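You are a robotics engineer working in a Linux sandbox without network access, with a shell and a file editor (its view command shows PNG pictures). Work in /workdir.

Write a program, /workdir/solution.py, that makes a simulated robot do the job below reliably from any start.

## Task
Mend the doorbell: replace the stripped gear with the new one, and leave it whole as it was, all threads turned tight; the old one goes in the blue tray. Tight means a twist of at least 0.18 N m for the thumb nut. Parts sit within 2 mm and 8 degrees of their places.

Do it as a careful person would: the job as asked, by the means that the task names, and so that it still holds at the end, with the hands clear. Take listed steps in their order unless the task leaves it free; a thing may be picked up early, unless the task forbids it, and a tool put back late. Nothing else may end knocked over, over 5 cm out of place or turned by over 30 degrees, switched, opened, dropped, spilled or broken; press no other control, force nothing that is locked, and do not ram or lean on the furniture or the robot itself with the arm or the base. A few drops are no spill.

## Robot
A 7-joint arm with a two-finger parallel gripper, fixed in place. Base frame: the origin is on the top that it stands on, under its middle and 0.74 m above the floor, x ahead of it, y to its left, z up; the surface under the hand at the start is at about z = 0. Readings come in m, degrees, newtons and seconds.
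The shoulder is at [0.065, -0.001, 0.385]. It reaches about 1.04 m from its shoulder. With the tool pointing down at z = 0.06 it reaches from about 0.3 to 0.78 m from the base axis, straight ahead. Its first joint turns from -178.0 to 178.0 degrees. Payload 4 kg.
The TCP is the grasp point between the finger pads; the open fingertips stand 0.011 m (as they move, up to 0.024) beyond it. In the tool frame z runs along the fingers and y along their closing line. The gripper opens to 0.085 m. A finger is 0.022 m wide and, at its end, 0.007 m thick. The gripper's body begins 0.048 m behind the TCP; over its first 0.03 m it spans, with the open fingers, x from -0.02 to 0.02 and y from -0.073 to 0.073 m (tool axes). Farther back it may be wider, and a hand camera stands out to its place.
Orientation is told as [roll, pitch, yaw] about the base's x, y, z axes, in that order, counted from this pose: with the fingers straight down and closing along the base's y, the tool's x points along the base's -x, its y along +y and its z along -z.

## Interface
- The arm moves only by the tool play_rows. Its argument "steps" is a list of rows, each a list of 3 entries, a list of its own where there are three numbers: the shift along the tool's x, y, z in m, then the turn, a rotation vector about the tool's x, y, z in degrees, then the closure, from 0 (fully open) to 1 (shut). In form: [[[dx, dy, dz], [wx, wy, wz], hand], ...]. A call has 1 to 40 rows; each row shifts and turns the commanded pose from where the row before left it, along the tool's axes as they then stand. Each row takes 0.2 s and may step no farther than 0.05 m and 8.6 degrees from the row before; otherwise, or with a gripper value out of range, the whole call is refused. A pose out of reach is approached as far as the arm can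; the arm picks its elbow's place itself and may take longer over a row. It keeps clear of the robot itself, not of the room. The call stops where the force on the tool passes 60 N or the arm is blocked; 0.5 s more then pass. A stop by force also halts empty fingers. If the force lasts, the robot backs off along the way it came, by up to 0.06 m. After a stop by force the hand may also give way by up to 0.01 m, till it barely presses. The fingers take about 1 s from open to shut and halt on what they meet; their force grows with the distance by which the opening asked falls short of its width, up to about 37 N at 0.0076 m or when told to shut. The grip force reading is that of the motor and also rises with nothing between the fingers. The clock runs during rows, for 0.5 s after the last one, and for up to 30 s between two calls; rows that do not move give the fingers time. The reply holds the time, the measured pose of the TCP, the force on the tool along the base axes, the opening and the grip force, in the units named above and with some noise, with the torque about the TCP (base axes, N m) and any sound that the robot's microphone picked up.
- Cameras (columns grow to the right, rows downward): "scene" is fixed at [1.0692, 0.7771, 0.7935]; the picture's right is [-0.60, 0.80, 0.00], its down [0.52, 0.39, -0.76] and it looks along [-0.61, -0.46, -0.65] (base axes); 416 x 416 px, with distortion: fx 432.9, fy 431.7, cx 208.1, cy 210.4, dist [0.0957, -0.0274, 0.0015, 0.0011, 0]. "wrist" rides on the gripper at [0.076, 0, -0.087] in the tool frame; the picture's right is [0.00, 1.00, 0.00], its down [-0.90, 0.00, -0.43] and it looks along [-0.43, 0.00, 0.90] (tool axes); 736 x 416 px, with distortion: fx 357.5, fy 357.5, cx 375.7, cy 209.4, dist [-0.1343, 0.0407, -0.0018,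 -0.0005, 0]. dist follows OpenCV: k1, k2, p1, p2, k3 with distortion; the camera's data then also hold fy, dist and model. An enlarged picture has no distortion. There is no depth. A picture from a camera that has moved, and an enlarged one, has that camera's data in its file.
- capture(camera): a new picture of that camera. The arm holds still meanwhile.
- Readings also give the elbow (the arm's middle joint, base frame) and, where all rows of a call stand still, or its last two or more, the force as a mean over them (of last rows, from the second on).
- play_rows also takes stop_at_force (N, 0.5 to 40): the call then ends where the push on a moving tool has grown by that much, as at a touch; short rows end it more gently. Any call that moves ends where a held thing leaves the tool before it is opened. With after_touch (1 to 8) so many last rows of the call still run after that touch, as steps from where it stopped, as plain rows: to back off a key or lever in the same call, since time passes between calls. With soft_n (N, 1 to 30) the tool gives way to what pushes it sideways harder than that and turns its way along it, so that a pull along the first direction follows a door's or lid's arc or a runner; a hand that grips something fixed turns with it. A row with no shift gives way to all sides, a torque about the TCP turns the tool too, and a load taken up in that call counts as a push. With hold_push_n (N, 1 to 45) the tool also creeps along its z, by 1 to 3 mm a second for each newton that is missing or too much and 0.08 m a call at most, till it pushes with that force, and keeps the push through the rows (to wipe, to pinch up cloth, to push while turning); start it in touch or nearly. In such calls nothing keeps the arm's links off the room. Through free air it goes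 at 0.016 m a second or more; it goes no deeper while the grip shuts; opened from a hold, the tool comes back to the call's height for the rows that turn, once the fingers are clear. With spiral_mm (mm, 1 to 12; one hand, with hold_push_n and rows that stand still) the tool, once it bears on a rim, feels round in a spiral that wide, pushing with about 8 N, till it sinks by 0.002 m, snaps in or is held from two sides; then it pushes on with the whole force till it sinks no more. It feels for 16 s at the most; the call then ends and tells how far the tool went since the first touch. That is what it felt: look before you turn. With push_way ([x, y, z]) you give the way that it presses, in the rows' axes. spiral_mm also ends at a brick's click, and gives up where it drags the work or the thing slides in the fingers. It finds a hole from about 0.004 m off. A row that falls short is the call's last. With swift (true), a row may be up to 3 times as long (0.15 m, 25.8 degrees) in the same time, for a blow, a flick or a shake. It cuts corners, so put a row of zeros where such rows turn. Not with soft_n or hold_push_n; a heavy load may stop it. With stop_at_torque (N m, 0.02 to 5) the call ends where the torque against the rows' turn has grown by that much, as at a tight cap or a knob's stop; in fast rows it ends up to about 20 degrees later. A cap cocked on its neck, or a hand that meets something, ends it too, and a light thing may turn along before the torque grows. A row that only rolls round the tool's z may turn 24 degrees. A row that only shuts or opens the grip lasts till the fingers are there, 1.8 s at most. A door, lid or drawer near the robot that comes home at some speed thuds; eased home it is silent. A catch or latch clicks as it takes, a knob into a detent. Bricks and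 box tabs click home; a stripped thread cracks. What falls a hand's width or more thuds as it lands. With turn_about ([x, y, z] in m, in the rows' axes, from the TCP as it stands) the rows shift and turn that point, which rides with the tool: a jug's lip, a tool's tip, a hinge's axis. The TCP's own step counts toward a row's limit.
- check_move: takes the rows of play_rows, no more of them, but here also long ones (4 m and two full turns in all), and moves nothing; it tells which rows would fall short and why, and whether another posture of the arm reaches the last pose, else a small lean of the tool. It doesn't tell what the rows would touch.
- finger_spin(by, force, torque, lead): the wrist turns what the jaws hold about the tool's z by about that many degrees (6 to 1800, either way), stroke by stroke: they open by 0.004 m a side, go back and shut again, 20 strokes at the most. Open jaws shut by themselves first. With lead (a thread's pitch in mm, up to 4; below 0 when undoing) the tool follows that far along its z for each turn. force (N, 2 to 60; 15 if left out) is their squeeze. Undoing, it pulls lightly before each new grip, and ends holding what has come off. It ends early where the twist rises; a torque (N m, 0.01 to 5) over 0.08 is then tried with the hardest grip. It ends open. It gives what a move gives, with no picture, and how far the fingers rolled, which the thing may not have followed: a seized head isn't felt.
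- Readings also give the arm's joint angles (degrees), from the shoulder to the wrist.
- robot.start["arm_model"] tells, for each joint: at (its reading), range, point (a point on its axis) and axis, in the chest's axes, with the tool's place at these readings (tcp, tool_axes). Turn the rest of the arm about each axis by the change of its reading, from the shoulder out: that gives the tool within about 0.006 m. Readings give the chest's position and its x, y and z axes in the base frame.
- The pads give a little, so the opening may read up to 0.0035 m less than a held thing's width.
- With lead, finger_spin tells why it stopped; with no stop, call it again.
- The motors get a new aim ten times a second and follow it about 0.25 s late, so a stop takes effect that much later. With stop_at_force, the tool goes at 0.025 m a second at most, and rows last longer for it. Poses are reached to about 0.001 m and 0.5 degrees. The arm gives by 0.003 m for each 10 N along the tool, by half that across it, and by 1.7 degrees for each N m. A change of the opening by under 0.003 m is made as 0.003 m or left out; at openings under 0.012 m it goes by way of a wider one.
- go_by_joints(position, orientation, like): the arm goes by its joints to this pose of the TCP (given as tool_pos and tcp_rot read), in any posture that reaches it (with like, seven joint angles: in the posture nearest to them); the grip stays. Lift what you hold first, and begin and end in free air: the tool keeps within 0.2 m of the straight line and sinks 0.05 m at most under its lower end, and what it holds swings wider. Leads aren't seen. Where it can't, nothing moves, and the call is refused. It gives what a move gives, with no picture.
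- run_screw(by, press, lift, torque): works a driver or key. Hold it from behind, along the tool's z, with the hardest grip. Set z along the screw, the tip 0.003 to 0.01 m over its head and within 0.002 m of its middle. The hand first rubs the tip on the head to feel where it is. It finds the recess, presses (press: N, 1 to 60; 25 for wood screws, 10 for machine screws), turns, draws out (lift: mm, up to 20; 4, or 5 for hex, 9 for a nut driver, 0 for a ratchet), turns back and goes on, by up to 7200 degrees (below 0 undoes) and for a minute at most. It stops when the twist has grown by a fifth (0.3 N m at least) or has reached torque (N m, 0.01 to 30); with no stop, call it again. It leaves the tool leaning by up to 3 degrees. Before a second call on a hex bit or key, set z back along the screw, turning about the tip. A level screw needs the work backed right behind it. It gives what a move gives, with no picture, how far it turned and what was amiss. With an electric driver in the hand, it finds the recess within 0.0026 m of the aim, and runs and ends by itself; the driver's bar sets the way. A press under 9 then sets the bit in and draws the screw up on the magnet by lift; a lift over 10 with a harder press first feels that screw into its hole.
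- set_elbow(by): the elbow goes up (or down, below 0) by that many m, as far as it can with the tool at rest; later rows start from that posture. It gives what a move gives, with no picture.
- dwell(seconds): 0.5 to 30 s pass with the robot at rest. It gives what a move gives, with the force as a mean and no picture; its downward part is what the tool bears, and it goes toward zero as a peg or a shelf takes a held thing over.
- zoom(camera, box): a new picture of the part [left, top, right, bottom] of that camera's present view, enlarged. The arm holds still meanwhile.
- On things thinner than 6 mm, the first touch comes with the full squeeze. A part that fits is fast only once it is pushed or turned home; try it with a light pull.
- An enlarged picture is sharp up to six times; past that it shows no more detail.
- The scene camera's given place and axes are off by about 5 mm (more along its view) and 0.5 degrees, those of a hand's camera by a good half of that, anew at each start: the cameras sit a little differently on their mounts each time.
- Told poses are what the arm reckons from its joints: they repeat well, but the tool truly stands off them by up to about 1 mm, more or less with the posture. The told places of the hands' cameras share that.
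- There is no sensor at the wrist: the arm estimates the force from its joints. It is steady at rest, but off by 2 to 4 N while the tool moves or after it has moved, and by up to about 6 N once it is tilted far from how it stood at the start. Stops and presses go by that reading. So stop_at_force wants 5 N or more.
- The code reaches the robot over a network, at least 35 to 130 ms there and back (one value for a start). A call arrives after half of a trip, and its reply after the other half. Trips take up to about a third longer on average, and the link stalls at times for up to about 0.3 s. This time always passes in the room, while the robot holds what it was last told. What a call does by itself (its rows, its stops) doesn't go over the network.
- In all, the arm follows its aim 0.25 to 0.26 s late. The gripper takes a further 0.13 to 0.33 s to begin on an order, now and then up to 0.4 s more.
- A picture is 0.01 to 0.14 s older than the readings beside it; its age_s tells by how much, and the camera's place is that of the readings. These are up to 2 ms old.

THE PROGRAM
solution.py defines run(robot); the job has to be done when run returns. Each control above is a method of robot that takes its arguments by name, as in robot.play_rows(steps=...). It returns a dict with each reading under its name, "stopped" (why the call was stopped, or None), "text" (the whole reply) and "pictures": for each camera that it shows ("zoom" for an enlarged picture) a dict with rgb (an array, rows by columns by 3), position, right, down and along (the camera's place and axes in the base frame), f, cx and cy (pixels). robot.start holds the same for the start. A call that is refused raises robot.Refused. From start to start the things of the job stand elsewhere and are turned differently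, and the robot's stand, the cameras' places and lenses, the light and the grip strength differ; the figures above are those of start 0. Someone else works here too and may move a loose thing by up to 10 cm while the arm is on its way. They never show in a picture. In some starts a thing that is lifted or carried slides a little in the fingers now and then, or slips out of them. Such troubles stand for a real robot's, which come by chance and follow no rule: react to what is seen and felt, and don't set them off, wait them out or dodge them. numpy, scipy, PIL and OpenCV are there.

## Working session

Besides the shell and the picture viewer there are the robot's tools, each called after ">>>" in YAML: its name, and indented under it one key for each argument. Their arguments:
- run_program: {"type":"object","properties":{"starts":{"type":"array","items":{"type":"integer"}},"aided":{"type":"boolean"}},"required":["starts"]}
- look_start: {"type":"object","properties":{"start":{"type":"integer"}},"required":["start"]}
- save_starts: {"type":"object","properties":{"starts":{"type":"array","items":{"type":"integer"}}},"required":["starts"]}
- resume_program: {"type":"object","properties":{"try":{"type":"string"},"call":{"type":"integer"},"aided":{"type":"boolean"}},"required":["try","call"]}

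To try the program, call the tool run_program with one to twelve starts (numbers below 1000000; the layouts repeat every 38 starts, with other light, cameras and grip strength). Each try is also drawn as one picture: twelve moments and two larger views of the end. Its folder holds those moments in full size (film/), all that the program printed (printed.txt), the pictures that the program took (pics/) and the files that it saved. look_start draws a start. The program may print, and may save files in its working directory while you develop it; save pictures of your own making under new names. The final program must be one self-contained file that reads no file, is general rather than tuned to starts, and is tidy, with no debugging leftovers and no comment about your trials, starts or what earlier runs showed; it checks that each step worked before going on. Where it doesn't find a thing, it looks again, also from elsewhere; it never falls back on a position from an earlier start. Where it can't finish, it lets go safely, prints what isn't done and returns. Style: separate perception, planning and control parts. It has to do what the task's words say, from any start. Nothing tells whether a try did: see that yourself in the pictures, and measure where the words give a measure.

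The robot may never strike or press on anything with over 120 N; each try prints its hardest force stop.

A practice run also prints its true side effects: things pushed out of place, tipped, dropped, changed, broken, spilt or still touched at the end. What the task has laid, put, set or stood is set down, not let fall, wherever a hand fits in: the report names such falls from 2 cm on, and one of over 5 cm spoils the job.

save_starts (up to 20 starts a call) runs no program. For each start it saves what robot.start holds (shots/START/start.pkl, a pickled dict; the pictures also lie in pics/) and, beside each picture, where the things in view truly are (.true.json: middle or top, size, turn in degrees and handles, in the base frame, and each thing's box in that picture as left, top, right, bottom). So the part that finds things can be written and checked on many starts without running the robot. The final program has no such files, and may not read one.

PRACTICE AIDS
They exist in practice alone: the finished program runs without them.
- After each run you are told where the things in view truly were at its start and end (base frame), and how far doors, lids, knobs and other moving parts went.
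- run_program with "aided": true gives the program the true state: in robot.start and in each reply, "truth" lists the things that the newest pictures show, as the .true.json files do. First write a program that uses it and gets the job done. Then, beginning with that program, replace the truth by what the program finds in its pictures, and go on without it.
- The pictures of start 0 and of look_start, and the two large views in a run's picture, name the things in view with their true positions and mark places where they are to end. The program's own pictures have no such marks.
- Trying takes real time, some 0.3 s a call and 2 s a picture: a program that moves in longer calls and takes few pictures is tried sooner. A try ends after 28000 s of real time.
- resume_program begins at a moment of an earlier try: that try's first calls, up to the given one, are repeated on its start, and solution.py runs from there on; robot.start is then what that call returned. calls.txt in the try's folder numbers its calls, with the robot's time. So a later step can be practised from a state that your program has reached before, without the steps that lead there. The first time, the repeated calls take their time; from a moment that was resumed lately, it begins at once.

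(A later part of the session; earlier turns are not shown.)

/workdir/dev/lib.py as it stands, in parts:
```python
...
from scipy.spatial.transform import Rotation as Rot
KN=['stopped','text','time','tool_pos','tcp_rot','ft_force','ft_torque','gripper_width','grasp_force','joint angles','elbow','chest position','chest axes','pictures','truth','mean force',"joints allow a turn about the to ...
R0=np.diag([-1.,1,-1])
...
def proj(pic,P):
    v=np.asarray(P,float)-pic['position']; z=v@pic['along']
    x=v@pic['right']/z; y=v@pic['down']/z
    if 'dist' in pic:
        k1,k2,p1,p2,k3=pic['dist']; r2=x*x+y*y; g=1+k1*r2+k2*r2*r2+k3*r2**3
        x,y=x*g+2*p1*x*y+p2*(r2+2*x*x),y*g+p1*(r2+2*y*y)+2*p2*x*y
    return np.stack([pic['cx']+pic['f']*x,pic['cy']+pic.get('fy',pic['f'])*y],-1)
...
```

>>> run_program:
  starts: [0,3,6,13,18,22,24,27,31,33,20,17]
  aided: true

```text
start 0: the program ran to its end; ended at 20 s after 17 calls; force stops 0; side effects: none; picture: runs/013_start0/film.png
truly, at the start (base frame, m): new gear middle [0.798, 0.232, 0.004], turned -127.0 degrees; brass gong middle [0.59, 0.41, 0.059], turned -180.0 degrees; thumb nut middle [0.59, 0.41, 0.094], turned -180.0 degrees; scrap top [0.36, 0.39, 0.004], turned 176.0 degrees; maple block middle [0.056, 0.465, 0.01], turned -90.0 degrees; maple block middle [-0.016, 0.465, 0.01], turned -89.0 degrees; walnut strip middle [0.064, 0.31, 0.01], turned -89.0 degrees; walnut strip middle [0.011, 0.31, 0.01], turned -89.0 degrees; maple block middle [-0.088, 0.465, 0.01], turned -90.0 degrees; walnut strip middle [-0.042, 0.31, 0.01], turned -89.0 degrees; walnut strip middle [-0.095, 0.31, 0.01], turned -88.0 degrees; blue tray middle [0.36, 0.39, 0.013], turned 176.0 degrees; maple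 block middle [-0.16, 0.465, 0.01], turned -89.0 degrees
truly, at the end (base frame, m): new gear middle [0.798, 0.232, 0.004], turned -127.0 degrees; brass gong middle [0.59, 0.41, 0.059], turned -180.0 degrees; thumb nut middle [0.59, 0.41, 0.094], turned -180.0 degrees; scrap top [0.36, 0.39, 0.004], turned 176.0 degrees; leaflet middle [0.495, 0.161, 0.133], turned 176.0 degrees; blue tray middle [0.36, 0.39, 0.013], turned 176.0 degrees
go[0.1095 0.4462 0.33  ] 0.1 t 1.3 p [0.1097, 0.446, 0.3303] rot [0.0, 0.0, 0.1] F [-0.8, -1.5, 0.2] T [0.04, -0.18, -0.01] w 0.0851 g 0.0   {}
go[0.5346 0.3671 0.33  ] -52.3 t 4.6 p [0.5337, 0.3678, 0.3303] rot [0.2, 0.0, -52.3] F [0.0, -2.1, -0.1] T [0.12, -0.2, -0.11] w 0.0851 g 0.1   {}
go[0.5346 0.3671 0.33  ] -232.3 t 9.0 p [0.5345, 0.3663, 0.3302] rot [0.1, 0.0, 127.7] F [-0.4, -0.9, 0.7] T [0.01, -0.12, 0.0] w 0.0851 g 0.1   {}
go[0.59 0.41 0.2 ] -232.3 t 10.4 p [0.5902, 0.41, 0.1996] rot [0.2, 0.0, 127.7] F [1.1, -1.0, -0.4] T [0.06, 0.12, 0.06] w 0.0851 g 0.0   {}
go[0.59 0.41 0.14] -262.3 t 11.7 p [0.5899, 0.41, 0.1404] rot [0.1, 0.0, 97.7] F [-0.6, 0.3, -0.9] T [-0.14, -0.22, 0.06] w 0.0605 g 0.1   {}
go[0.59 0.41 0.14] -142.3 t 14.0 p [0.5898, 0.4101, 0.1404] rot [-0.2, 0.0, -142.1] F [-0.2, 0.2, -2.9] T [-0.12, -0.16, -0.04] w 0.0605 g 0.1   {}
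go[0.59 0.41 0.14] -22.3 t 16.5 p [0.5902, 0.4095, 0.1405] rot [0.2, 0.0, -21.8] F [0.6, -1.0, -0.2] T [-0.03, 0.03, -0.11] w 0.0605 g 0.0   {}
go[0.59 0.41 0.16] -22.3 t 17.8 p [0.5893, 0.4096, 0.1595] rot [0.2, 0.0, -22.4] F [1.2, -1.2, -0.9] T [0.09, 0.0, -0.09] w 0.0204 g 0.1   {}
grip t 18.6 p [0.5893, 0.4096, 0.1594] rot [0.2, 0.0, -22.4] F [1.2, -1.2, -1.0] T [0.08, -0.02, -0.09] w 0.0204 g 0.0   {}
grip t 20.0 p [0.5893, 0.4096, 0.1594] rot [0.2, 0.0, -22.4] F [1.2, -1.2, -1.0] T [0.08, -0.01, -0.08] w 0.0 g 27.9   {}

start 3: the program ran to its end; ended at 18 s after 17 calls; force stops 0; side effects: none; picture: runs/013_start3/film.png
truly, at the start (base frame, m): new gear middle [0.772, -0.144, 0.004], turned -71.0 degrees; brass gong middle [0.636, -0.057, 0.059], turned 135.0 degrees; thumb nut middle [0.636, -0.057, 0.094], turned 135.0 degrees; scrap top [0.46, 0.092, 0.004], turned 131.0 degrees; maple block middle [0.298, 0.36, 0.01], turned -135.0 degrees; blue tray middle [0.46, 0.092, 0.013], turned 131.0 degrees; maple block middle [0.247, 0.411, 0.01], turned -134.0 degrees; walnut strip middle [0.194, 0.245, 0.01], turned -135.0 degrees; walnut strip middle [0.156, 0.282, 0.01], turned -134.0 degrees; maple block middle [0.196, 0.462, 0.01], turned -135.0 degrees; walnut strip middle [0.119, 0.32, 0.01], turned -134.0 degrees
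truly, at the end (base frame, m): new gear middle [0.772, -0.144, 0.004], turned -71.0 degrees; brass gong middle [0.636, -0.057, 0.059], turned 135.0 degrees; thumb nut middle [0.636, -0.057, 0.094], turned 135.0 degrees; scrap top [0.46, 0.092, 0.004], turned 131.0 degrees; blue tray middle [0.46, 0.092, 0.013], turned 131.0 degrees; leaflet middle [0.413, -0.23, 0.133], turned 118.0 degrees
go[0.4205 0.2925 0.33  ] 0.1 t 1.2 p [0.4201, 0.2923, 0.3303] rot [0.0, 0.0, 0.1] F [-1.2, 0.1, 1.0] T [-0.01, -0.15, -0.05] w 0.0853 g 0.1   {}
go[ 0.636 -0.057  0.33 ] -95.7 t 4.0 p [0.6359, -0.0572, 0.3298] rot [-0.1, 0.2, -95.4] F [-1.2, 0.7, 0.4] T [-0.14, -0.17, -0.11] w 0.0853 g 0.0   {}
go[ 0.636 -0.057  0.33 ] -275.7 t 7.5 p [0.6364, -0.0563, 0.3297] rot [0.0, 0.0, 84.2] F [-0.6, 0.1, -0.4] T [-0.08, 0.02, -0.17] w 0.0853 g 0.0   {}
go[ 0.636 -0.057  0.2  ] -275.7 t 8.7 p [0.6358, -0.0574, 0.1999] rot [0.1, -0.1, 84.4] F [-1.9, 0.2, 1.9] T [-0.01, -0.34, -0.09] w 0.0853 g 0.1   {}
go[ 0.636 -0.057  0.14 ] -305.7 t 9.9 p [0.6366, -0.057, 0.1401] rot [0.1, 0.1, 54.3] F [-1.3, -0.7, 2.5] T [-0.08, -0.03, 0.02] w 0.0604 g 0.1   {}
go[ 0.636 -0.057  0.14 ] -185.7 t 12.1 p [0.6367, -0.0568, 0.1401] rot [-0.1, 0.0, 174.6] F [0.1, -0.2, 0.7] T [-0.03, 0.14, 0.09] w 0.0604 g 0.0   {}
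go[ 0.636 -0.057  0.14 ] -65.7 t 14.4 p [0.6361, -0.0573, 0.1405] rot [0.2, -0.1, -65.4] F [-0.5, -1.7, 2.0] T [0.13, -0.1, -0.12] w 0.0604 g 0.0   {}
go[ 0.636 -0.057  0.16 ] -65.7 t 15.8 p [0.6357, -0.0571, 0.1595] rot [0.2, 0.0, -65.5] F [-0.9, -0.2, 0.7] T [-0.05, -0.32, -0.13] w 0.0204 g 0.1   {}
grip t 16.5 p [0.6357, -0.0571, 0.1594] rot [0.2, 0.0, -65.5] F [-0.9, -0.1, 0.7] T [-0.07, -0.3, -0.15] w 0.0204 g 0.0   {}
grip t 17.7 p [0.6359, -0.0573, 0.1607] rot [0.2, 0.0, -65.5] F [0.0, -0.2, 0.6] T [0.0, -0.03, -0.06] w 0.0 g 31.4   {}

start 6: the program ran to its end; ended at 19 s after 17 calls; force stops 0; side effects: none; picture: runs/013_start6/film.png
truly, at the start (base frame, m): new gear middle [0.655, -0.329, 0.004], turned 97.0 degrees; brass gong middle [0.636, -0.198, 0.059], turned 135.0 degrees; thumb nut middle [0.636, -0.198, 0.094], turned 135.0 degrees; scrap top [0.46, -0.049, 0.004], turned 131.0 degrees; leaflet middle [0.436, -0.349, 0.133], turned 143.0 degrees
truly, at the end (base frame, m): new gear middle [0.655, -0.329, 0.004], turned 97.0 degrees; brass gong middle [0.636, -0.198, 0.059], turned 135.0 degrees; thumb nut middle [0.636, -0.198, 0.094], turned 135.0 degrees; scrap top [0.46, -0.049, 0.004], turned 131.0 degrees; leaflet middle [0.436, -0.349, 0.133], turned 143.0 degrees; blue tray middle [0.46, -0.049, 0.013], turned 131.0 degrees
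go[ 0.3    -0.3486  0.33  ] -360.0 t 1.0 p [0.3001, -0.3488, 0.3303] rot [0.1, 0.0, 0.0] F [0.5, 1.1, 0.4] T [0.04, -0.21, -0.01] w 0.0852 g 0.1   {}
go[ 0.6274 -0.195   0.33  ] -289.0 t 4.2 p [0.6274, -0.1956, 0.3299] rot [0.0, 0.1, 71.1] F [-0.8, 0.6, -0.4] T [-0.02, -0.34, 0.04] w 0.0852 g 0.1   {}
go[ 0.6274 -0.195   0.33  ] -109.0 t 8.6 p [0.6271, -0.1945, 0.3308] rot [0.1, -0.1, -109.1] F [-0.3, 1.1, 1.5] T [-0.02, -0.19, -0.02] w 0.0852 g 0.1   {}
go[ 0.636 -0.198  0.2  ] -109.0 t 9.9 p [0.636, -0.1975, 0.2] rot [0.0, -0.2, -109.0] F [-1.1, 1.5, 0.1] T [-0.12, -0.23, -0.06] w 0.0852 g 0.0   {}
go[ 0.636 -0.198  0.14 ] -79.0 t 11.1 p [0.6363, -0.1972, 0.1399] rot [-0.1, 0.0, -78.8] F [1.4, 1.6, -0.5] T [-0.07, 0.13, 0.05] w 0.0604 g 0.1   {}
go[ 0.636 -0.198  0.14 ] -199.0 t 13.5 p [0.6364, -0.198, 0.1406] rot [0.2, 0.1, 161.1] F [-0.2, 0.6, 0.9] T [0.12, -0.14, -0.08] w 0.0604 g 0.0   {}
go[ 0.636 -0.198  0.14 ] -319.0 t 15.9 p [0.6357, -0.1978, 0.1408] rot [-0.2, 0.0, 40.8] F [-0.3, 1.3, -0.3] T [0.03, -0.14, -0.07] w 0.0604 g 0.0   {}
go[ 0.636 -0.198  0.16 ] -319.0 t 17.3 p [0.6359, -0.1974, 0.1604] rot [-0.2, 0.0, 41.0] F [-0.8, 0.1, 0.1] T [0.16, -0.29, -0.03] w 0.0204 g 0.0   {}
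grip t 18.1 p [0.6358, -0.1974, 0.1603] rot [-0.2, 0.0, 41.0] F [-0.8, 0.1, 0.1] T [0.15, -0.29, -0.03] w 0.0204 g 0.0   {}
grip t 19.4 p [0.6358, -0.1974, 0.1602] rot [-0.2, 0.0, 41.0] F [-0.8, 0.1, 0.2] T [0.15, -0.3, -0.03] w 0.0 g 28.9   {}

start 13: the program ran to its end; ended at 20 s after 17 calls; force stops 0; side effects: none; picture: runs/013_start13/film.png
truly, at the start (base frame, m): new gear middle [0.833, -0.397, 0.004], turned 130.0 degrees; brass gong middle [0.601, -0.163, 0.059], turned 135.0 degrees; thumb nut middle [0.601, -0.163, 0.094], turned 135.0 degrees; scrap top [0.424, -0.014, 0.004], turned 131.0 degrees; blue tray middle [0.424, -0.014, 0.013], turned 131.0 degrees
truly, at the end (base frame, m): new gear middle [0.833, -0.397, 0.004], turned 130.0 degrees; brass gong middle [0.601, -0.163, 0.059], turned 135.0 degrees; thumb nut middle [0.601, -0.163, 0.094], turned 135.0 degrees; scrap top [0.424, -0.014, 0.004], turned 131.0 degrees; blue tray middle [0.424, -0.014, 0.013], turned 131.0 degrees; leaflet middle [0.351, -0.283, 0.133], turned 152.0 degrees
go[0.4496 0.0963 0.33  ] -0.1 t 1.0 p [0.4496, 0.0967, 0.3302] rot [-0.1, -0.1, -0.1] F [0.7, -0.6, -1.0] T [-0.03, 0.06, 0.01] w 0.0852 g 0.0   {}
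go[ 0.601 -0.163  0.33 ] -106.8 t 4.4 p [0.601, -0.162, 0.3303] rot [-0.2, 0.0, -106.5] F [0.3, -1.8, -0.6] T [0.26, 0.05, 0.05] w 0.0852 g 0.2   {}
go[ 0.601 -0.163  0.33 ] -286.8 t 8.5 p [0.6006, -0.1633, 0.3305] rot [-0.2, -0.1, 73.2] F [1.4, -1.0, -1.0] T [0.0, 0.25, 0.04] w 0.0852 g 0.1   {}
go[ 0.601 -0.163  0.2  ] -286.8 t 9.9 p [0.6011, -0.1638, 0.2001] rot [-0.2, -0.1, 73.2] F [0.3, -1.1, -0.8] T [0.14, 0.06, 0.11] w 0.0852 g 0.0   {}
go[ 0.601 -0.163  0.14 ] -316.8 t 11.2 p [0.6009, -0.1634, 0.1404] rot [-0.1, 0.1, 43.4] F [0.0, -1.0, -0.6] T [0.12, -0.01, 0.22] w 0.0605 g 0.0   {}
go[ 0.601 -0.163  0.14 ] -196.8 t 13.5 p [0.6011, -0.1629, 0.1407] rot [0.0, 0.3, 163.6] F [0.4, -1.5, -0.9] T [0.17, -0.11, 0.01] w 0.0605 g 0.1   {}
go[ 0.601 -0.163  0.14 ] -76.8 t 16.6 p [0.6005, -0.1625, 0.1401] rot [0.0, 0.0, -77.0] F [1.1, -2.0, -0.3] T [0.32, 0.18, 0.15] w 0.0605 g 0.0   {}
go[ 0.601 -0.163  0.16 ] -76.8 t 18.0 p [0.601, -0.1625, 0.1609] rot [0.0, -0.1, -77.0] F [0.3, -0.8, -0.4] T [0.1, 0.05, -0.2] w 0.0204 g 0.1   {}
grip t 18.8 p [0.6008, -0.1624, 0.1607] rot [0.0, 0.0, -77.0] F [0.4, -0.8, -0.4] T [0.1, 0.04, -0.21] w 0.0204 g 0.1   {}
grip t 20.3 p [0.6008, -0.1624, 0.1607] rot [0.0, 0.0, -77.0] F [0.5, -0.8, -0.2] T [0.11, 0.07, -0.2] w 0.0 g 31.3   {}

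start 18: the program ran to its end; ended at 17 s after 17 calls; force stops 0; side effects: none; picture: runs/013_start18/film.png
truly, at the start (base frame, m): new gear middle [0.588, -0.095, 0.004], turned 132.0 degrees; brass gong middle [0.495, -0.127, 0.059], turned 135.0 degrees; thumb nut middle [0.495, -0.127, 0.094], turned 135.0 degrees; scrap top [0.318, 0.021, 0.004], turned 131.0 degrees; blue tray middle [0.318, 0.021, 0.013], turned 131.0 degrees; leaflet middle [0.354, -0.361, 0.133], turned 127.0 degrees
truly, at the end (base frame, m): new gear middle [0.588, -0.095, 0.004], turned 132.0 degrees; brass gong middle [0.495, -0.127, 0.059], turned 135.0 degrees; thumb nut middle [0.495, -0.127, 0.094], turned 135.0 degrees; scrap top [0.318, 0.021, 0.004], turned 131.0 degrees; leaflet middle [0.354, -0.361, 0.133], turned 127.0 degrees; blue tray middle [0.318, 0.021, 0.013], turned 131.0 degrees
go[ 0.5096 -0.0649  0.33  ] -360.0 t 1.1 p [0.5094, -0.0652, 0.3304] rot [0.0, -0.1, 0.0] F [1.4, -0.8, 1.2] T [0.04, 0.2, -0.15] w 0.0851 g 0.2   {}
go[ 0.495 -0.127  0.33 ] -286.3 t 2.9 p [0.4949, -0.1273, 0.3302] rot [0.1, -0.3, 73.9] F [1.0, 0.5, 0.7] T [-0.11, 0.19, 0.01] w 0.0851 g 0.0   {}
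go[ 0.495 -0.127  0.33 ] -106.3 t 6.1 p [0.4949, -0.1272, 0.3309] rot [0.2, 0.0, -105.9] F [-0.2, 0.6, 0.5] T [-0.12, -0.03, -0.11] w 0.0851 g 0.1   {}
go[ 0.495 -0.127  0.2  ] -106.3 t 7.5 p [0.495, -0.1265, 0.1998] rot [-0.1, -0.3, -106.2] F [0.3, 0.7, 1.7] T [-0.1, -0.04, 0.02] w 0.0851 g 0.1   {}
go[ 0.495 -0.127  0.14 ] -76.3 t 8.7 p [0.4952, -0.1269, 0.1402] rot [-0.1, 0.3, -75.9] F [1.2, 0.7, 0.8] T [-0.05, 0.15, -0.01] w 0.0605 g 0.2   {}
go[ 0.495 -0.127  0.14 ] -196.3 t 11.2 p [0.4956, -0.1272, 0.1402] rot [0.0, 0.0, 163.6] F [1.0, 0.8, 0.6] T [-0.27, 0.22, -0.13] w 0.0605 g 0.1   {}
go[ 0.495 -0.127  0.14 ] -316.3 t 13.4 p [0.4953, -0.1266, 0.14] rot [-0.1, -0.3, 43.5] F [1.0, 0.3, 0.2] T [0.01, 0.16, -0.14] w 0.0605 g 0.1   {}
go[ 0.495 -0.127  0.16 ] -316.3 t 14.8 p [0.4947, -0.1266, 0.1597] rot [0.0, -0.2, 43.8] F [0.6, 0.7, -0.2] T [-0.13, 0.03, -0.09] w 0.0203 g 0.0   {}
grip t 15.6 p [0.4945, -0.1267, 0.1595] rot [0.0, -0.2, 43.8] F [0.6, 0.8, -0.2] T [-0.15, 0.03, -0.09] w 0.0203 g 0.0   {}
grip t 16.9 p [0.4947, -0.1267, 0.1607] rot [0.0, -0.2, 43.8] F [0.9, 0.8, -0.8] T [-0.25, 0.13, -0.11] w 0.0 g 28.4   {}

start 22: the program ran to its end; ended at 18 s after 17 calls; force stops 0; side effects: none; picture: runs/013_start22/film.png
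truly, at the start (base frame, m): new gear middle [0.761, -0.103, 0.004], turned -87.0 degrees; brass gong middle [0.566, 0.014, 0.059], turned 135.0 degrees; thumb nut middle [0.566, 0.014, 0.094], turned 135.0 degrees; scrap top [0.389, 0.163, 0.004], turned 131.0 degrees; leaflet middle [0.493, -0.193, 0.133], turned 138.0 degrees; blue tray middle [0.389, 0.163, 0.013], turned 131.0 degrees
truly, at the end (base frame, m): new gear middle [0.761, -0.103, 0.004], turned -87.0 degrees; brass gong middle [0.566, 0.014, 0.059], turned 135.0 degrees; thumb nut middle [0.566, 0.014, 0.094], turned 135.0 degrees; scrap top [0.389, 0.163, 0.004], turned 131.0 degrees; leaflet middle [0.493, -0.193, 0.133], turned 138.0 degrees; blue tray middle [0.389, 0.163, 0.013], turned 131.0 degrees
go[ 0.5529 -0.0576  0.33  ] -360.0 t 1.0 p [0.5524, -0.0578, 0.3305] rot [0.0, -0.1, 0.1] F [0.4, 1.1, -0.8] T [-0.21, 0.03, -0.09] w 0.0851 g 0.1   {}
go[0.566 0.014 0.33 ] -268.4 t 2.9 p [0.5656, 0.0142, 0.3301] rot [-0.2, 0.2, 91.7] F [1.1, -0.4, 0.5] T [0.02, 0.12, -0.09] w 0.0851 g 0.2   {}
go[0.566 0.014 0.33 ] -88.4 t 6.4 p [0.5659, 0.0133, 0.3297] rot [0.1, 0.2, -88.0] F [-1.3, 0.5, 1.2] T [-0.16, -0.16, -0.09] w 0.0851 g 0.1   {}
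go[0.566 0.014 0.2  ] -88.4 t 7.8 p [0.5659, 0.0143, 0.1998] rot [0.0, 0.1, -88.3] F [0.4, -0.2, 0.9] T [-0.08, 0.14, -0.11] w 0.0851 g 0.0   {}
go[0.566 0.014 0.14 ] -58.4 t 9.1 p [0.5658, 0.0144, 0.1399] rot [0.0, 0.2, -58.1] F [-0.4, -0.3, 0.7] T [0.07, 0.03, -0.1] w 0.0605 g 0.0   {}
go[0.566 0.014 0.14 ] -178.4 t 11.6 p [0.5663, 0.0137, 0.1404] rot [-0.3, -0.1, -178.6] F [-0.2, -0.1, 0.4] T [-0.17, -0.04, -0.05] w 0.0605 g 0.1   {}
go[0.566 0.014 0.14 ] -298.4 t 13.9 p [0.5659, 0.0143, 0.1403] rot [0.0, 0.1, 61.2] F [1.6, 0.3, 1.0] T [-0.16, 0.36, -0.1] w 0.0605 g 0.0   {}
go[0.566 0.014 0.16 ] -298.4 t 15.3 p [0.566, 0.014, 0.1603] rot [0.1, 0.1, 61.4] F [0.4, 1.5, -1.4] T [-0.18, -0.02, -0.04] w 0.0204 g 0.1   {}
grip t 16.1 p [0.5658, 0.0139, 0.1601] rot [0.1, 0.1, 61.4] F [0.5, 1.6, -1.5] T [-0.2, -0.01, -0.05] w 0.0204 g 0.1   {}
grip t 17.6 p [0.5658, 0.0139, 0.1601] rot [0.1, 0.1, 61.4] F [0.4, 1.4, -1.5] T [-0.17, -0.02, -0.05] w 0.0 g 30.7   {}

start 24: the program ran to its end; ended at 18 s after 17 calls; force stops 0; side effects: none; picture: runs/013_start24/film.png
truly, at the start (base frame, m): new gear middle [0.851, -0.267, 0.004], turned -35.0 degrees; brass gong middle [0.636, -0.127, 0.059], turned 135.0 degrees; thumb nut middle [0.636, -0.127, 0.094], turned 135.0 degrees; scrap top [0.46, 0.021, 0.004], turned 131.0 degrees; leaflet middle [0.376, -0.343, 0.133], turned 138.0 degrees
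truly, at the end (base frame, m): new gear middle [0.851, -0.267, 0.004], turned -35.0 degrees; brass gong middle [0.636, -0.127, 0.059], turned 135.0 degrees; thumb nut middle [0.636, -0.127, 0.094], turned 135.0 degrees; scrap top [0.46, 0.021, 0.004], turned 131.0 degrees; blue tray middle [0.46, 0.021, 0.013], turned 131.0 degrees; leaflet middle [0.376, -0.343, 0.133], turned 138.0 degrees
go[ 0.3332 -0.276   0.33  ] -360.0 t 1.3 p [0.3331, -0.2756, 0.3303] rot [0.0, 0.1, 0.0] F [0.0, -0.3, 0.0] T [-0.1, 0.04, 0.11] w 0.0853 g 0.1   {}
go[ 0.636 -0.127  0.33 ] -282.4 t 3.8 p [0.6365, -0.1266, 0.3306] rot [0.0, 0.0, 77.7] F [-0.3, -0.2, 0.8] T [0.0, -0.05, -0.12] w 0.0853 g 0.0   {}
go[ 0.636 -0.127  0.33 ] -102.4 t 7.5 p [0.6359, -0.1271, 0.3302] rot [0.1, 0.2, -102.2] F [0.6, -0.7, 0.7] T [0.06, 0.09, -0.03] w 0.0853 g 0.0   {}
go[ 0.636 -0.127  0.2  ] -102.4 t 8.8 p [0.6357, -0.1267, 0.2003] rot [0.1, 0.2, -102.4] F [0.0, 0.7, 0.7] T [-0.22, 0.01, 0.04] w 0.0853 g 0.0   {}
go[ 0.636 -0.127  0.14 ] -72.4 t 10.0 p [0.6366, -0.1257, 0.1399] rot [0.0, 0.2, -72.2] F [-0.2, 0.1, 0.6] T [-0.13, 0.09, 0.1] w 0.0605 g 0.1   {}
go[ 0.636 -0.127  0.14 ] -192.4 t 12.3 p [0.6362, -0.1267, 0.141] rot [0.0, 0.0, 167.4] F [-0.7, -0.8, 0.6] T [0.12, 0.01, -0.17] w 0.0605 g 0.0   {}
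go[ 0.636 -0.127  0.14 ] -312.4 t 14.7 p [0.6363, -0.1265, 0.1403] rot [-0.2, 0.0, 47.4] F [0.9, -0.1, 0.7] T [-0.18, 0.02, 0.08] w 0.0605 g 0.0   {}
go[ 0.636 -0.127  0.16 ] -312.4 t 16.1 p [0.6362, -0.1263, 0.1606] rot [-0.1, 0.0, 47.6] F [-0.7, 1.3, -0.8] T [-0.31, 0.06, -0.07] w 0.0205 g 0.0   {}
grip t 16.9 p [0.6361, -0.1262, 0.1604] rot [-0.1, 0.0, 47.6] F [-0.9, 1.1, -0.5] T [-0.27, 0.04, -0.08] w 0.0205 g 0.2   {}
grip t 18.2 p [0.6361, -0.1262, 0.1604] rot [-0.1, 0.0, 47.6] F [-0.7, 1.2, -0.7] T [-0.28, 0.05, -0.07] w 0.0 g 29.5   {}

start 27: the program ran to its end; ended at 20 s after 17 calls; force stops 0; side effects: none; picture: runs/013_start27/film.png
truly, at the start (base frame, m): new gear middle [0.42, -0.218, 0.004], turned -44.0 degrees; brass gong middle [0.495, -0.127, 0.059], turned 135.0 degrees; thumb nut middle [0.495, -0.127, 0.094], turned 135.0 degrees; scrap top [0.318, 0.021, 0.004], turned 131.0 degrees; leaflet middle [0.295, -0.383, 0.133], turned 122.0 degrees
truly, at the end (base frame, m): new gear middle [0.42, -0.218, 0.004], turned -44.0 degrees; brass gong middle [0.495, -0.127, 0.059], turned 135.0 degrees; thumb nut middle [0.495, -0.127, 0.094], turned 135.0 degrees; scrap top [0.318, 0.021, 0.004], turned 131.0 degrees; blue tray middle [0.318, 0.021, 0.013], turned 131.0 degrees; leaflet middle [0.295, -0.383, 0.133], turned 122.0 degrees
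go[ 0.2549 -0.3819  0.33  ] -360.0 t 1.3 p [0.2549, -0.3817, 0.3301] rot [0.1, 0.1, 0.0] F [-1.0, 0.6, 0.1] T [-0.21, -0.27, 0.04] w 0.0851 g 0.1   {}
go[ 0.495 -0.127  0.33 ] -286.3 t 4.5 p [0.4947, -0.1276, 0.3303] rot [0.1, -0.2, 73.8] F [0.4, 0.3, -1.5] T [-0.15, 0.04, 0.21] w 0.0851 g 0.1   {}
go[ 0.495 -0.127  0.33 ] -106.3 t 8.1 p [0.4947, -0.1279, 0.3302] rot [-0.1, 0.0, -106.2] F [0.1, 1.3, 0.9] T [-0.36, -0.1, 0.02] w 0.0851 g 0.1   {}
go[ 0.495 -0.127  0.2  ] -106.3 t 9.6 p [0.4947, -0.1271, 0.2001] rot [0.1, 0.0, -106.2] F [0.5, -0.1, -1.4] T [-0.21, 0.07, 0.11] w 0.0851 g 0.0   {}
go[ 0.495 -0.127  0.14 ] -76.3 t 11.6 p [0.4953, -0.1264, 0.1402] rot [-0.2, 0.0, -76.3] F [0.4, 0.1, -0.8] T [-0.04, 0.04, 0.07] w 0.0605 g 0.1   {}
go[ 0.495 -0.127  0.14 ] -196.3 t 14.2 p [0.4957, -0.1266, 0.1401] rot [0.1, -0.2, 163.4] F [0.1, 1.8, -0.5] T [-0.45, -0.01, -0.13] w 0.0605 g 0.1   {}
go[ 0.495 -0.127  0.14 ] -316.3 t 16.5 p [0.4952, -0.127, 0.1406] rot [-0.1, -0.1, 43.5] F [-1.0, 1.5, -1.7] T [-0.27, -0.26, 0.01] w 0.0605 g 0.1   {}
go[ 0.495 -0.127  0.16 ] -316.3 t 17.9 p [0.4949, -0.1266, 0.1605] rot [-0.1, -0.1, 43.8] F [0.7, 0.5, -1.6] T [-0.19, -0.02, 0.01] w 0.0203 g 0.0   {}
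grip t 18.8 p [0.4949, -0.1267, 0.1604] rot [0.0, -0.1, 43.8] F [0.4, 0.5, -1.6] T [-0.2, -0.04, 0.01] w 0.0203 g 0.0   {}
grip t 20.3 p [0.4949, -0.1267, 0.1603] rot [0.0, -0.1, 43.8] F [0.6, 0.5, -1.6] T [-0.21, -0.03, 0.01] w 0.0 g 27.6   {}

start 31: the program ran to its end; ended at 18 s after 17 calls; force stops 0; side effects: none; picture: runs/013_start31/film.png
truly, at the start (base frame, m): new gear middle [0.774, -0.144, 0.004], turned 177.0 degrees; brass gong middle [0.636, -0.127, 0.059], turned 135.0 degrees; thumb nut middle [0.636, -0.127, 0.094], turned 135.0 degrees; scrap top [0.46, 0.021, 0.004], turned 131.0 degrees; blue tray middle [0.46, 0.021, 0.013], turned 131.0 degrees; maple block middle [0.298, 0.289, 0.01], turned -135.0 degrees; walnut strip middle [0.194, 0.174, 0.01], turned -134.0 degrees; maple block middle [0.247, 0.34, 0.01], turned -134.0 degrees; walnut strip middle [0.156, 0.211, 0.01], turned -134.0 degrees; walnut strip middle [0.119, 0.249, 0.01], turned -134.0 degrees; maple block middle [0.196, 0.391, 0.01], turned -135.0 degrees
truly, at the end (base frame, m): new gear middle [0.774, -0.144, 0.004], turned 177.0 degrees; brass gong middle [0.636, -0.127, 0.059], turned 135.0 degrees; thumb nut middle [0.636, -0.127, 0.094], turned 135.0 degrees; blue tray middle [0.46, 0.021, 0.013], turned 131.0 degrees; leaflet middle [0.405, -0.326, 0.133], turned 120.0 degrees
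go[0.3956 0.1412 0.33  ] 0.0 t 1.2 p [0.3957, 0.1413, 0.3301] rot [-0.2, 0.0, 0.0] F [0.4, 0.4, -0.1] T [-0.13, 0.3, -0.09] w 0.0851 g 0.0   {}
go[ 0.636 -0.127  0.33 ] -102.4 t 4.0 p [0.6356, -0.1271, 0.3299] rot [-0.4, 0.3, -102.5] F [-0.4, 0.4, -0.9] T [-0.26, 0.19, -0.2] w 0.0851 g 0.0   {}
go[ 0.636 -0.127  0.33 ] -282.4 t 7.6 p [0.636, -0.1265, 0.3297] rot [-0.1, -0.1, 77.5] F [0.4, -0.3, 0.7] T [0.03, 0.28, -0.05] w 0.0851 g 0.2   {}
go[ 0.636 -0.127  0.2  ] -282.4 t 8.8 p [0.6362, -0.1269, 0.2] rot [0.0, -0.1, 77.5] F [-0.1, -0.3, 0.5] T [0.02, 0.06, -0.03] w 0.0851 g 0.0   {}
go[ 0.636 -0.127  0.14 ] -312.4 t 10.0 p [0.6358, -0.1266, 0.1403] rot [0.1, 0.1, 47.4] F [-0.9, 0.5, 0.4] T [-0.3, 0.14, -0.08] w 0.0605 g 0.2   {}
go[ 0.636 -0.127  0.14 ] -192.4 t 12.3 p [0.6358, -0.1266, 0.1402] rot [0.2, -0.1, 167.9] F [-0.4, 0.9, 0.1] T [-0.14, 0.07, -0.1] w 0.0605 g 0.1   {}
go[ 0.636 -0.127  0.14 ] -72.4 t 14.7 p [0.6354, -0.1275, 0.1397] rot [0.2, 0.0, -72.4] F [-0.6, -0.5, 0.5] T [0.0, 0.06, 0.03] w 0.0605 g 0.1   {}
go[ 0.636 -0.127  0.16 ] -72.4 t 16.0 p [0.6356, -0.1264, 0.1598] rot [0.2, 0.0, -72.5] F [0.4, -0.3, -0.3] T [0.04, 0.26, 0.05] w 0.0204 g 0.1   {}
grip t 16.8 p [0.6355, -0.1264, 0.1596] rot [0.2, 0.0, -72.5] F [0.5, -0.2, -0.2] T [0.03, 0.26, 0.05] w 0.0204 g 0.1   {}
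grip t 18.2 p [0.6355, -0.1264, 0.1596] rot [0.2, 0.0, -72.5] F [0.3, -0.1, -0.2] T [0.01, 0.24, 0.05] w 0.0 g 24.3   {}

start 33: the program ran to its end; ended at 18 s after 17 calls; force stops 0; side effects: none; picture: runs/013_start33/film.png
truly, at the start (base frame, m): new gear middle [0.531, 0.478, 0.004], turned 146.0 degrees; brass gong middle [0.54, 0.36, 0.059], turned -180.0 degrees; thumb nut middle [0.54, 0.36, 0.094], turned -180.0 degrees; scrap top [0.31, 0.34, 0.004], turned 176.0 degrees; leaflet middle [0.373, 0.145, 0.133], turned 178.0 degrees
truly, at the end (base frame, m): new gear middle [0.531, 0.478, 0.004], turned 146.0 degrees; brass gong middle [0.54, 0.36, 0.059], turned -180.0 degrees; thumb nut middle [0.54, 0.36, 0.094], turned -180.0 degrees; scrap top [0.31, 0.34, 0.004], turned 176.0 degrees; leaflet middle [0.373, 0.145, 0.133], turned 178.0 degrees; blue tray middle [0.31, 0.34, 0.013], turned 176.0 degrees
go[0.5418 0.0409 0.33  ] 0.1 t 1.3 p [0.5423, 0.041, 0.3297] rot [0.0, 0.0, 0.0] F [-0.5, -0.7, 0.3] T [0.13, -0.19, -0.01] w 0.0851 g 0.1   {}
go[0.54 0.36 0.33] -53.1 t 3.5 p [0.5395, 0.3611, 0.3293] rot [-0.1, 0.0, -53.3] F [0.8, -1.7, -0.3] T [0.14, 0.06, -0.11] w 0.0851 g 0.1   {}
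go[0.54 0.36 0.33] -233.1 t 6.8 p [0.5401, 0.3597, 0.3299] rot [0.0, -0.1, 126.7] F [0.6, 0.2, -0.4] T [0.0, -0.02, -0.14] w 0.0851 g 0.2   {}
go[0.54 0.36 0.2 ] -233.1 t 8.0 p [0.5407, 0.3605, 0.1999] rot [0.0, -0.1, 126.9] F [1.4, -1.4, -0.3] T [0.22, 0.19, 0.03] w 0.0851 g 0.1   {}
go[0.54 0.36 0.14] -263.1 t 9.8 p [0.5409, 0.3595, 0.14] rot [0.1, 0.0, 96.8] F [-0.3, -1.5, -0.7] T [0.23, -0.07, -0.06] w 0.0605 g 0.2   {}
go[0.54 0.36 0.14] -143.1 t 12.1 p [0.5408, 0.3599, 0.1403] rot [0.0, 0.1, -143.2] F [1.1, -1.1, -0.3] T [0.32, 0.16, -0.01] w 0.0605 g 0.1   {}
go[0.54 0.36 0.14] -23.1 t 14.6 p [0.5407, 0.3603, 0.1401] rot [0.1, 0.1, -23.2] F [1.5, -2.5, 0.9] T [0.49, 0.21, 0.01] w 0.0605 g 0.1   {}
go[0.54 0.36 0.16] -23.1 t 15.9 p [0.5399, 0.3601, 0.1599] rot [0.0, 0.1, -23.2] F [1.1, -0.9, 0.9] T [0.1, 0.32, -0.01] w 0.0205 g 0.0   {}
grip t 16.7 p [0.5399, 0.36, 0.1598] rot [0.0, 0.1, -23.2] F [1.2, -0.8, 0.9] T [0.11, 0.33, 0.01] w 0.0205 g 0.0   {}
grip t 18.1 p [0.5399, 0.3601, 0.1598] rot [0.0, 0.1, -23.2] F [1.2, -0.8, 0.9] T [0.1, 0.33, 0.0] w 0.0 g 27.1   {}

start 20: the program ran to its end; ended at 19 s after 17 calls; force stops 0; side effects: none; picture: runs/013_start20/film.png
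truly, at the start (base frame, m): new gear middle [0.256, -0.555, 0.004], turned -91.0 degrees; brass gong middle [0.26, -0.39, 0.059], turned 90.0 degrees; thumb nut middle [0.26, -0.39, 0.094], turned 90.0 degrees; scrap top [0.24, -0.16, 0.004], turned 86.0 degrees
truly, at the end (base frame, m): new gear middle [0.256, -0.555, 0.004], turned -91.0 degrees; brass gong middle [0.26, -0.39, 0.059], turned 90.0 degrees; thumb nut middle [0.26, -0.39, 0.094], turned 90.0 degrees; scrap top [0.24, -0.16, 0.004], turned 86.0 degrees; leaflet middle [0.031, -0.4, 0.133], turned 81.0 degrees; blue tray middle [0.24, -0.16, 0.013], turned 86.0 degrees
go[ 0.5017 -0.208   0.33  ] -360.1 t 1.2 p [0.5016, -0.2084, 0.3302] rot [0.0, -0.1, -0.1] F [2.5, 0.7, -0.9] T [-0.05, 0.31, 0.04] w 0.0852 g 0.1   {}
go[ 0.26 -0.39  0.33] -332.9 t 3.9 p [0.2608, -0.3897, 0.3305] rot [-0.1, 0.1, 27.0] F [0.3, 2.8, -1.1] T [-0.43, -0.02, -0.1] w 0.0852 g 0.0   {}
go[ 0.26 -0.39  0.33] -152.9 t 7.1 p [0.2608, -0.3893, 0.3302] rot [0.1, 0.1, -153.0] F [0.0, 1.4, -0.1] T [-0.27, -0.19, 0.01] w 0.0852 g 0.1   {}
go[ 0.26 -0.39  0.2 ] -152.9 t 9.0 p [0.2597, -0.3911, 0.2006] rot [0.1, -0.1, -152.9] F [1.4, 2.5, -0.4] T [-0.31, 0.19, 0.04] w 0.0852 g 0.0   {}
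go[ 0.26 -0.39  0.14] -122.9 t 10.2 p [0.2602, -0.3897, 0.1405] rot [0.1, 0.2, -122.7] F [0.5, 0.1, -1.0] T [0.0, -0.05, 0.13] w 0.0604 g 0.1   {}
go[ 0.26 -0.39  0.14] -242.9 t 13.1 p [0.2602, -0.3902, 0.1404] rot [0.2, 0.0, 117.3] F [1.5, 2.0, 0.2] T [-0.36, 0.17, -0.04] w 0.0604 g 0.0   {}
go[ 0.26 -0.39  0.14] -362.9 t 15.3 p [0.2599, -0.3901, 0.1402] rot [-0.1, 0.1, -3.3] F [1.6, -0.1, -1.8] T [0.02, 0.22, -0.01] w 0.0604 g 0.0   {}
go[ 0.26 -0.39  0.16] -362.9 t 16.6 p [0.2597, -0.39, 0.1602] rot [-0.1, 0.1, -2.6] F [1.2, 0.9, -2.8] T [-0.08, 0.13, -0.21] w 0.0204 g 0.0   {}
grip t 17.3 p [0.2597, -0.3899, 0.1601] rot [-0.1, 0.1, -2.6] F [1.2, 0.8, -2.7] T [-0.07, 0.13, -0.2] w 0.0204 g 0.0   {}
grip t 18.7 p [0.2597, -0.3899, 0.1601] rot [-0.1, 0.1, -2.6] F [1.2, 0.8, -2.8] T [-0.06, 0.13, -0.2] w 0.0 g 24.5   {}

start 17: the program ran to its end; ended at 18 s after 17 calls; force stops 0; side effects: none; picture: runs/013_start17/film.png
truly, at the start (base frame, m): new gear middle [0.761, 0.352, 0.004], turned 36.0 degrees; brass gong middle [0.59, 0.41, 0.059], turned -180.0 degrees; thumb nut middle [0.59, 0.41, 0.094], turned -180.0 degrees; scrap top [0.36, 0.39, 0.004], turned 176.0 degrees; leaflet middle [0.496, 0.121, 0.133], turned 159.0 degrees; blue tray middle [0.36, 0.39, 0.013], turned 176.0 degrees
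truly, at the end (base frame, m): new gear middle [0.761, 0.352, 0.004], turned 36.0 degrees; brass gong middle [0.59, 0.41, 0.059], turned -180.0 degrees; thumb nut middle [0.59, 0.41, 0.094], turned -180.0 degrees; scrap top [0.36, 0.39, 0.004], turned 176.0 degrees; blue tray middle [0.36, 0.39, 0.013], turned 176.0 degrees; leaflet middle [0.496, 0.121, 0.133], turned 159.0 degrees
go[0.434  0.3269 0.33  ] 0.0 t 1.3 p [0.434, 0.3269, 0.3302] rot [0.0, 0.0, 0.0] F [0.9, 1.3, 0.8] T [-0.18, 0.08, 0.07] w 0.0851 g 0.2   {}
go[0.5346 0.3671 0.33  ] -52.3 t 2.9 p [0.5345, 0.3673, 0.33] rot [-0.3, 0.0, -52.3] F [-1.8, 1.9, -1.7] T [-0.15, -0.19, 0.02] w 0.0851 g 0.0   {}
go[0.5346 0.3671 0.33  ] -232.3 t 6.5 p [0.5346, 0.3673, 0.3292] rot [-0.1, 0.0, 127.3] F [0.6, 1.9, -0.1] T [-0.18, 0.13, 0.12] w 0.0851 g 0.0   {}
go[0.59 0.41 0.2 ] -232.3 t 8.0 p [0.5901, 0.4099, 0.1997] rot [0.0, 0.0, 127.6] F [-0.3, 1.0, 0.1] T [-0.15, -0.05, 0.11] w 0.0851 g 0.1   {}
go[0.59 0.41 0.14] -262.3 t 9.5 p [0.5903, 0.4098, 0.1393] rot [0.2, 0.1, 97.7] F [-3.4, 0.1, 0.7] T [-0.13, -0.34, 0.1] w 0.0605 g 0.0   {}
go[0.59 0.41 0.14] -142.3 t 11.9 p [0.5898, 0.4098, 0.1398] rot [0.0, 0.1, -142.0] F [0.2, 1.0, 0.5] T [0.03, 0.0, 0.09] w 0.0605 g 0.1   {}
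go[0.59 0.41 0.14] -22.3 t 14.5 p [0.5901, 0.4102, 0.1394] rot [0.2, 0.1, -22.1] F [1.1, 2.4, 1.4] T [-0.04, 0.06, 0.18] w 0.0605 g 0.0   {}
go[0.59 0.41 0.16] -22.3 t 15.8 p [0.5897, 0.4103, 0.1602] rot [0.2, 0.1, -22.3] F [1.5, 0.6, -0.2] T [0.07, 0.13, -0.19] w 0.0203 g 0.1   {}
grip t 16.6 p [0.5897, 0.4103, 0.1601] rot [0.2, 0.1, -22.3] F [1.5, 0.6, -0.3] T [0.07, 0.12, -0.2] w 0.0203 g 0.0   {}
grip t 17.9 p [0.5897, 0.4103, 0.1601] rot [0.2, 0.1, -22.3] F [1.5, 0.6, -0.2] T [0.08, 0.12, -0.2] w 0.0 g 26.1   {}
```

```bash
cd /workdir; for d in $(ls -d runs/* | tail -12); do echo $d $(tail -1 $d/printed.txt | sed 's/.* w / w /'); done
```

```text
runs/013_start0 w 0.0 g 27.9 {}
runs/013_start13 w 0.0 g 31.3 {}
runs/013_start17 w 0.0 g 26.1 {}
runs/013_start18 w 0.0 g 28.4 {}
runs/013_start20 w 0.0 g 24.5 {}
runs/013_start22 w 0.0 g 30.7 {}
runs/013_start24 w 0.0 g 29.5 {}
runs/013_start27 w 0.0 g 27.6 {}
runs/013_start3 w 0.0 g 31.4 {}
runs/013_start31 w 0.0 g 24.3 {}
runs/013_start33 w 0.0 g 27.1 {}
runs/013_start6 w 0.0 g 28.9 {}
```

```bash
cd /workdir
cat > dev/t_over.py <<'E'
import sys,glob; sys.path.insert(0,'dev')
from lib import *
o=[]
for d in sorted(glob.glob('runs/013_*')):
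    ov=pickle.load(open(d+'/over.pkl','rb'))
    g=[t for v in ov.values() for t in v[3] if t['name']=='brass gong'][0]; c=np.array(g['centre'][:2])
    ax=np.arange(-0.45,0.45,0.0022); X,Y=np.meshgrid(c[0]+ax,c[1]-ax); P=np.stack([X,Y,0*X],-1)
    out=np.zeros(X.shape+(3,),np.uint8); best=np.full(X.shape,9.)
    for k,(pic,p,rot,_) in ov.items():
        uv=proj(pic,P).astype(np.float32); z=(P-pic['position'])@pic['along']
        ok=(uv[...,0]>0)&(uv[...,0]<735)&(uv[...,1]>0)&(uv[...,1]<415)&(z>0.1)
        ok&=~((uv[...,1]>245)&(np.abs(uv[...,0]-372)>105))
        im=cv2.remap(pic['rgb'],uv[...,0],uv[...,1],cv2.INTER_LINEAR); dist=np.linalg.norm(P[...,:2]-pic['position'][:2],axis=-1)
        dist=uv[...,1]/416.
        m=ok&(dist<best); out[m]=im[m]; best[m]=dist[m]
    out=out[:,:,::-1].copy(); cv2.putText(out,d[9:],(3,12),0,0.45,(0,255,255),1); o.append(out)
cv2.imwrite('dev/a.png',np.vstack([np.hstack(o[k:k+4]) for k in range(0,12,4)]))
E
python3 dev/t_over.py; python3 - <<'E'
import pickle,glob,cv2,numpy as np
o=[]
for d in sorted(glob.glob('/workdir/runs/013_*')):
    for n in ('nut0','nut2','fingers'):
        i=pickle.load(open(f'{d}/{n}.pkl','rb'))['pic']['rgb'][:,160:576,::-1]
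        o.append(cv2.resize(i,(260,260),interpolation=cv2.INTER_AREA))
cv2.imwrite('/workdir/dev/b.png',np.vstack([np.hstack(o[k:k+6]) for k in range(0,24,6)]))
E
```

```text
(no output)
```

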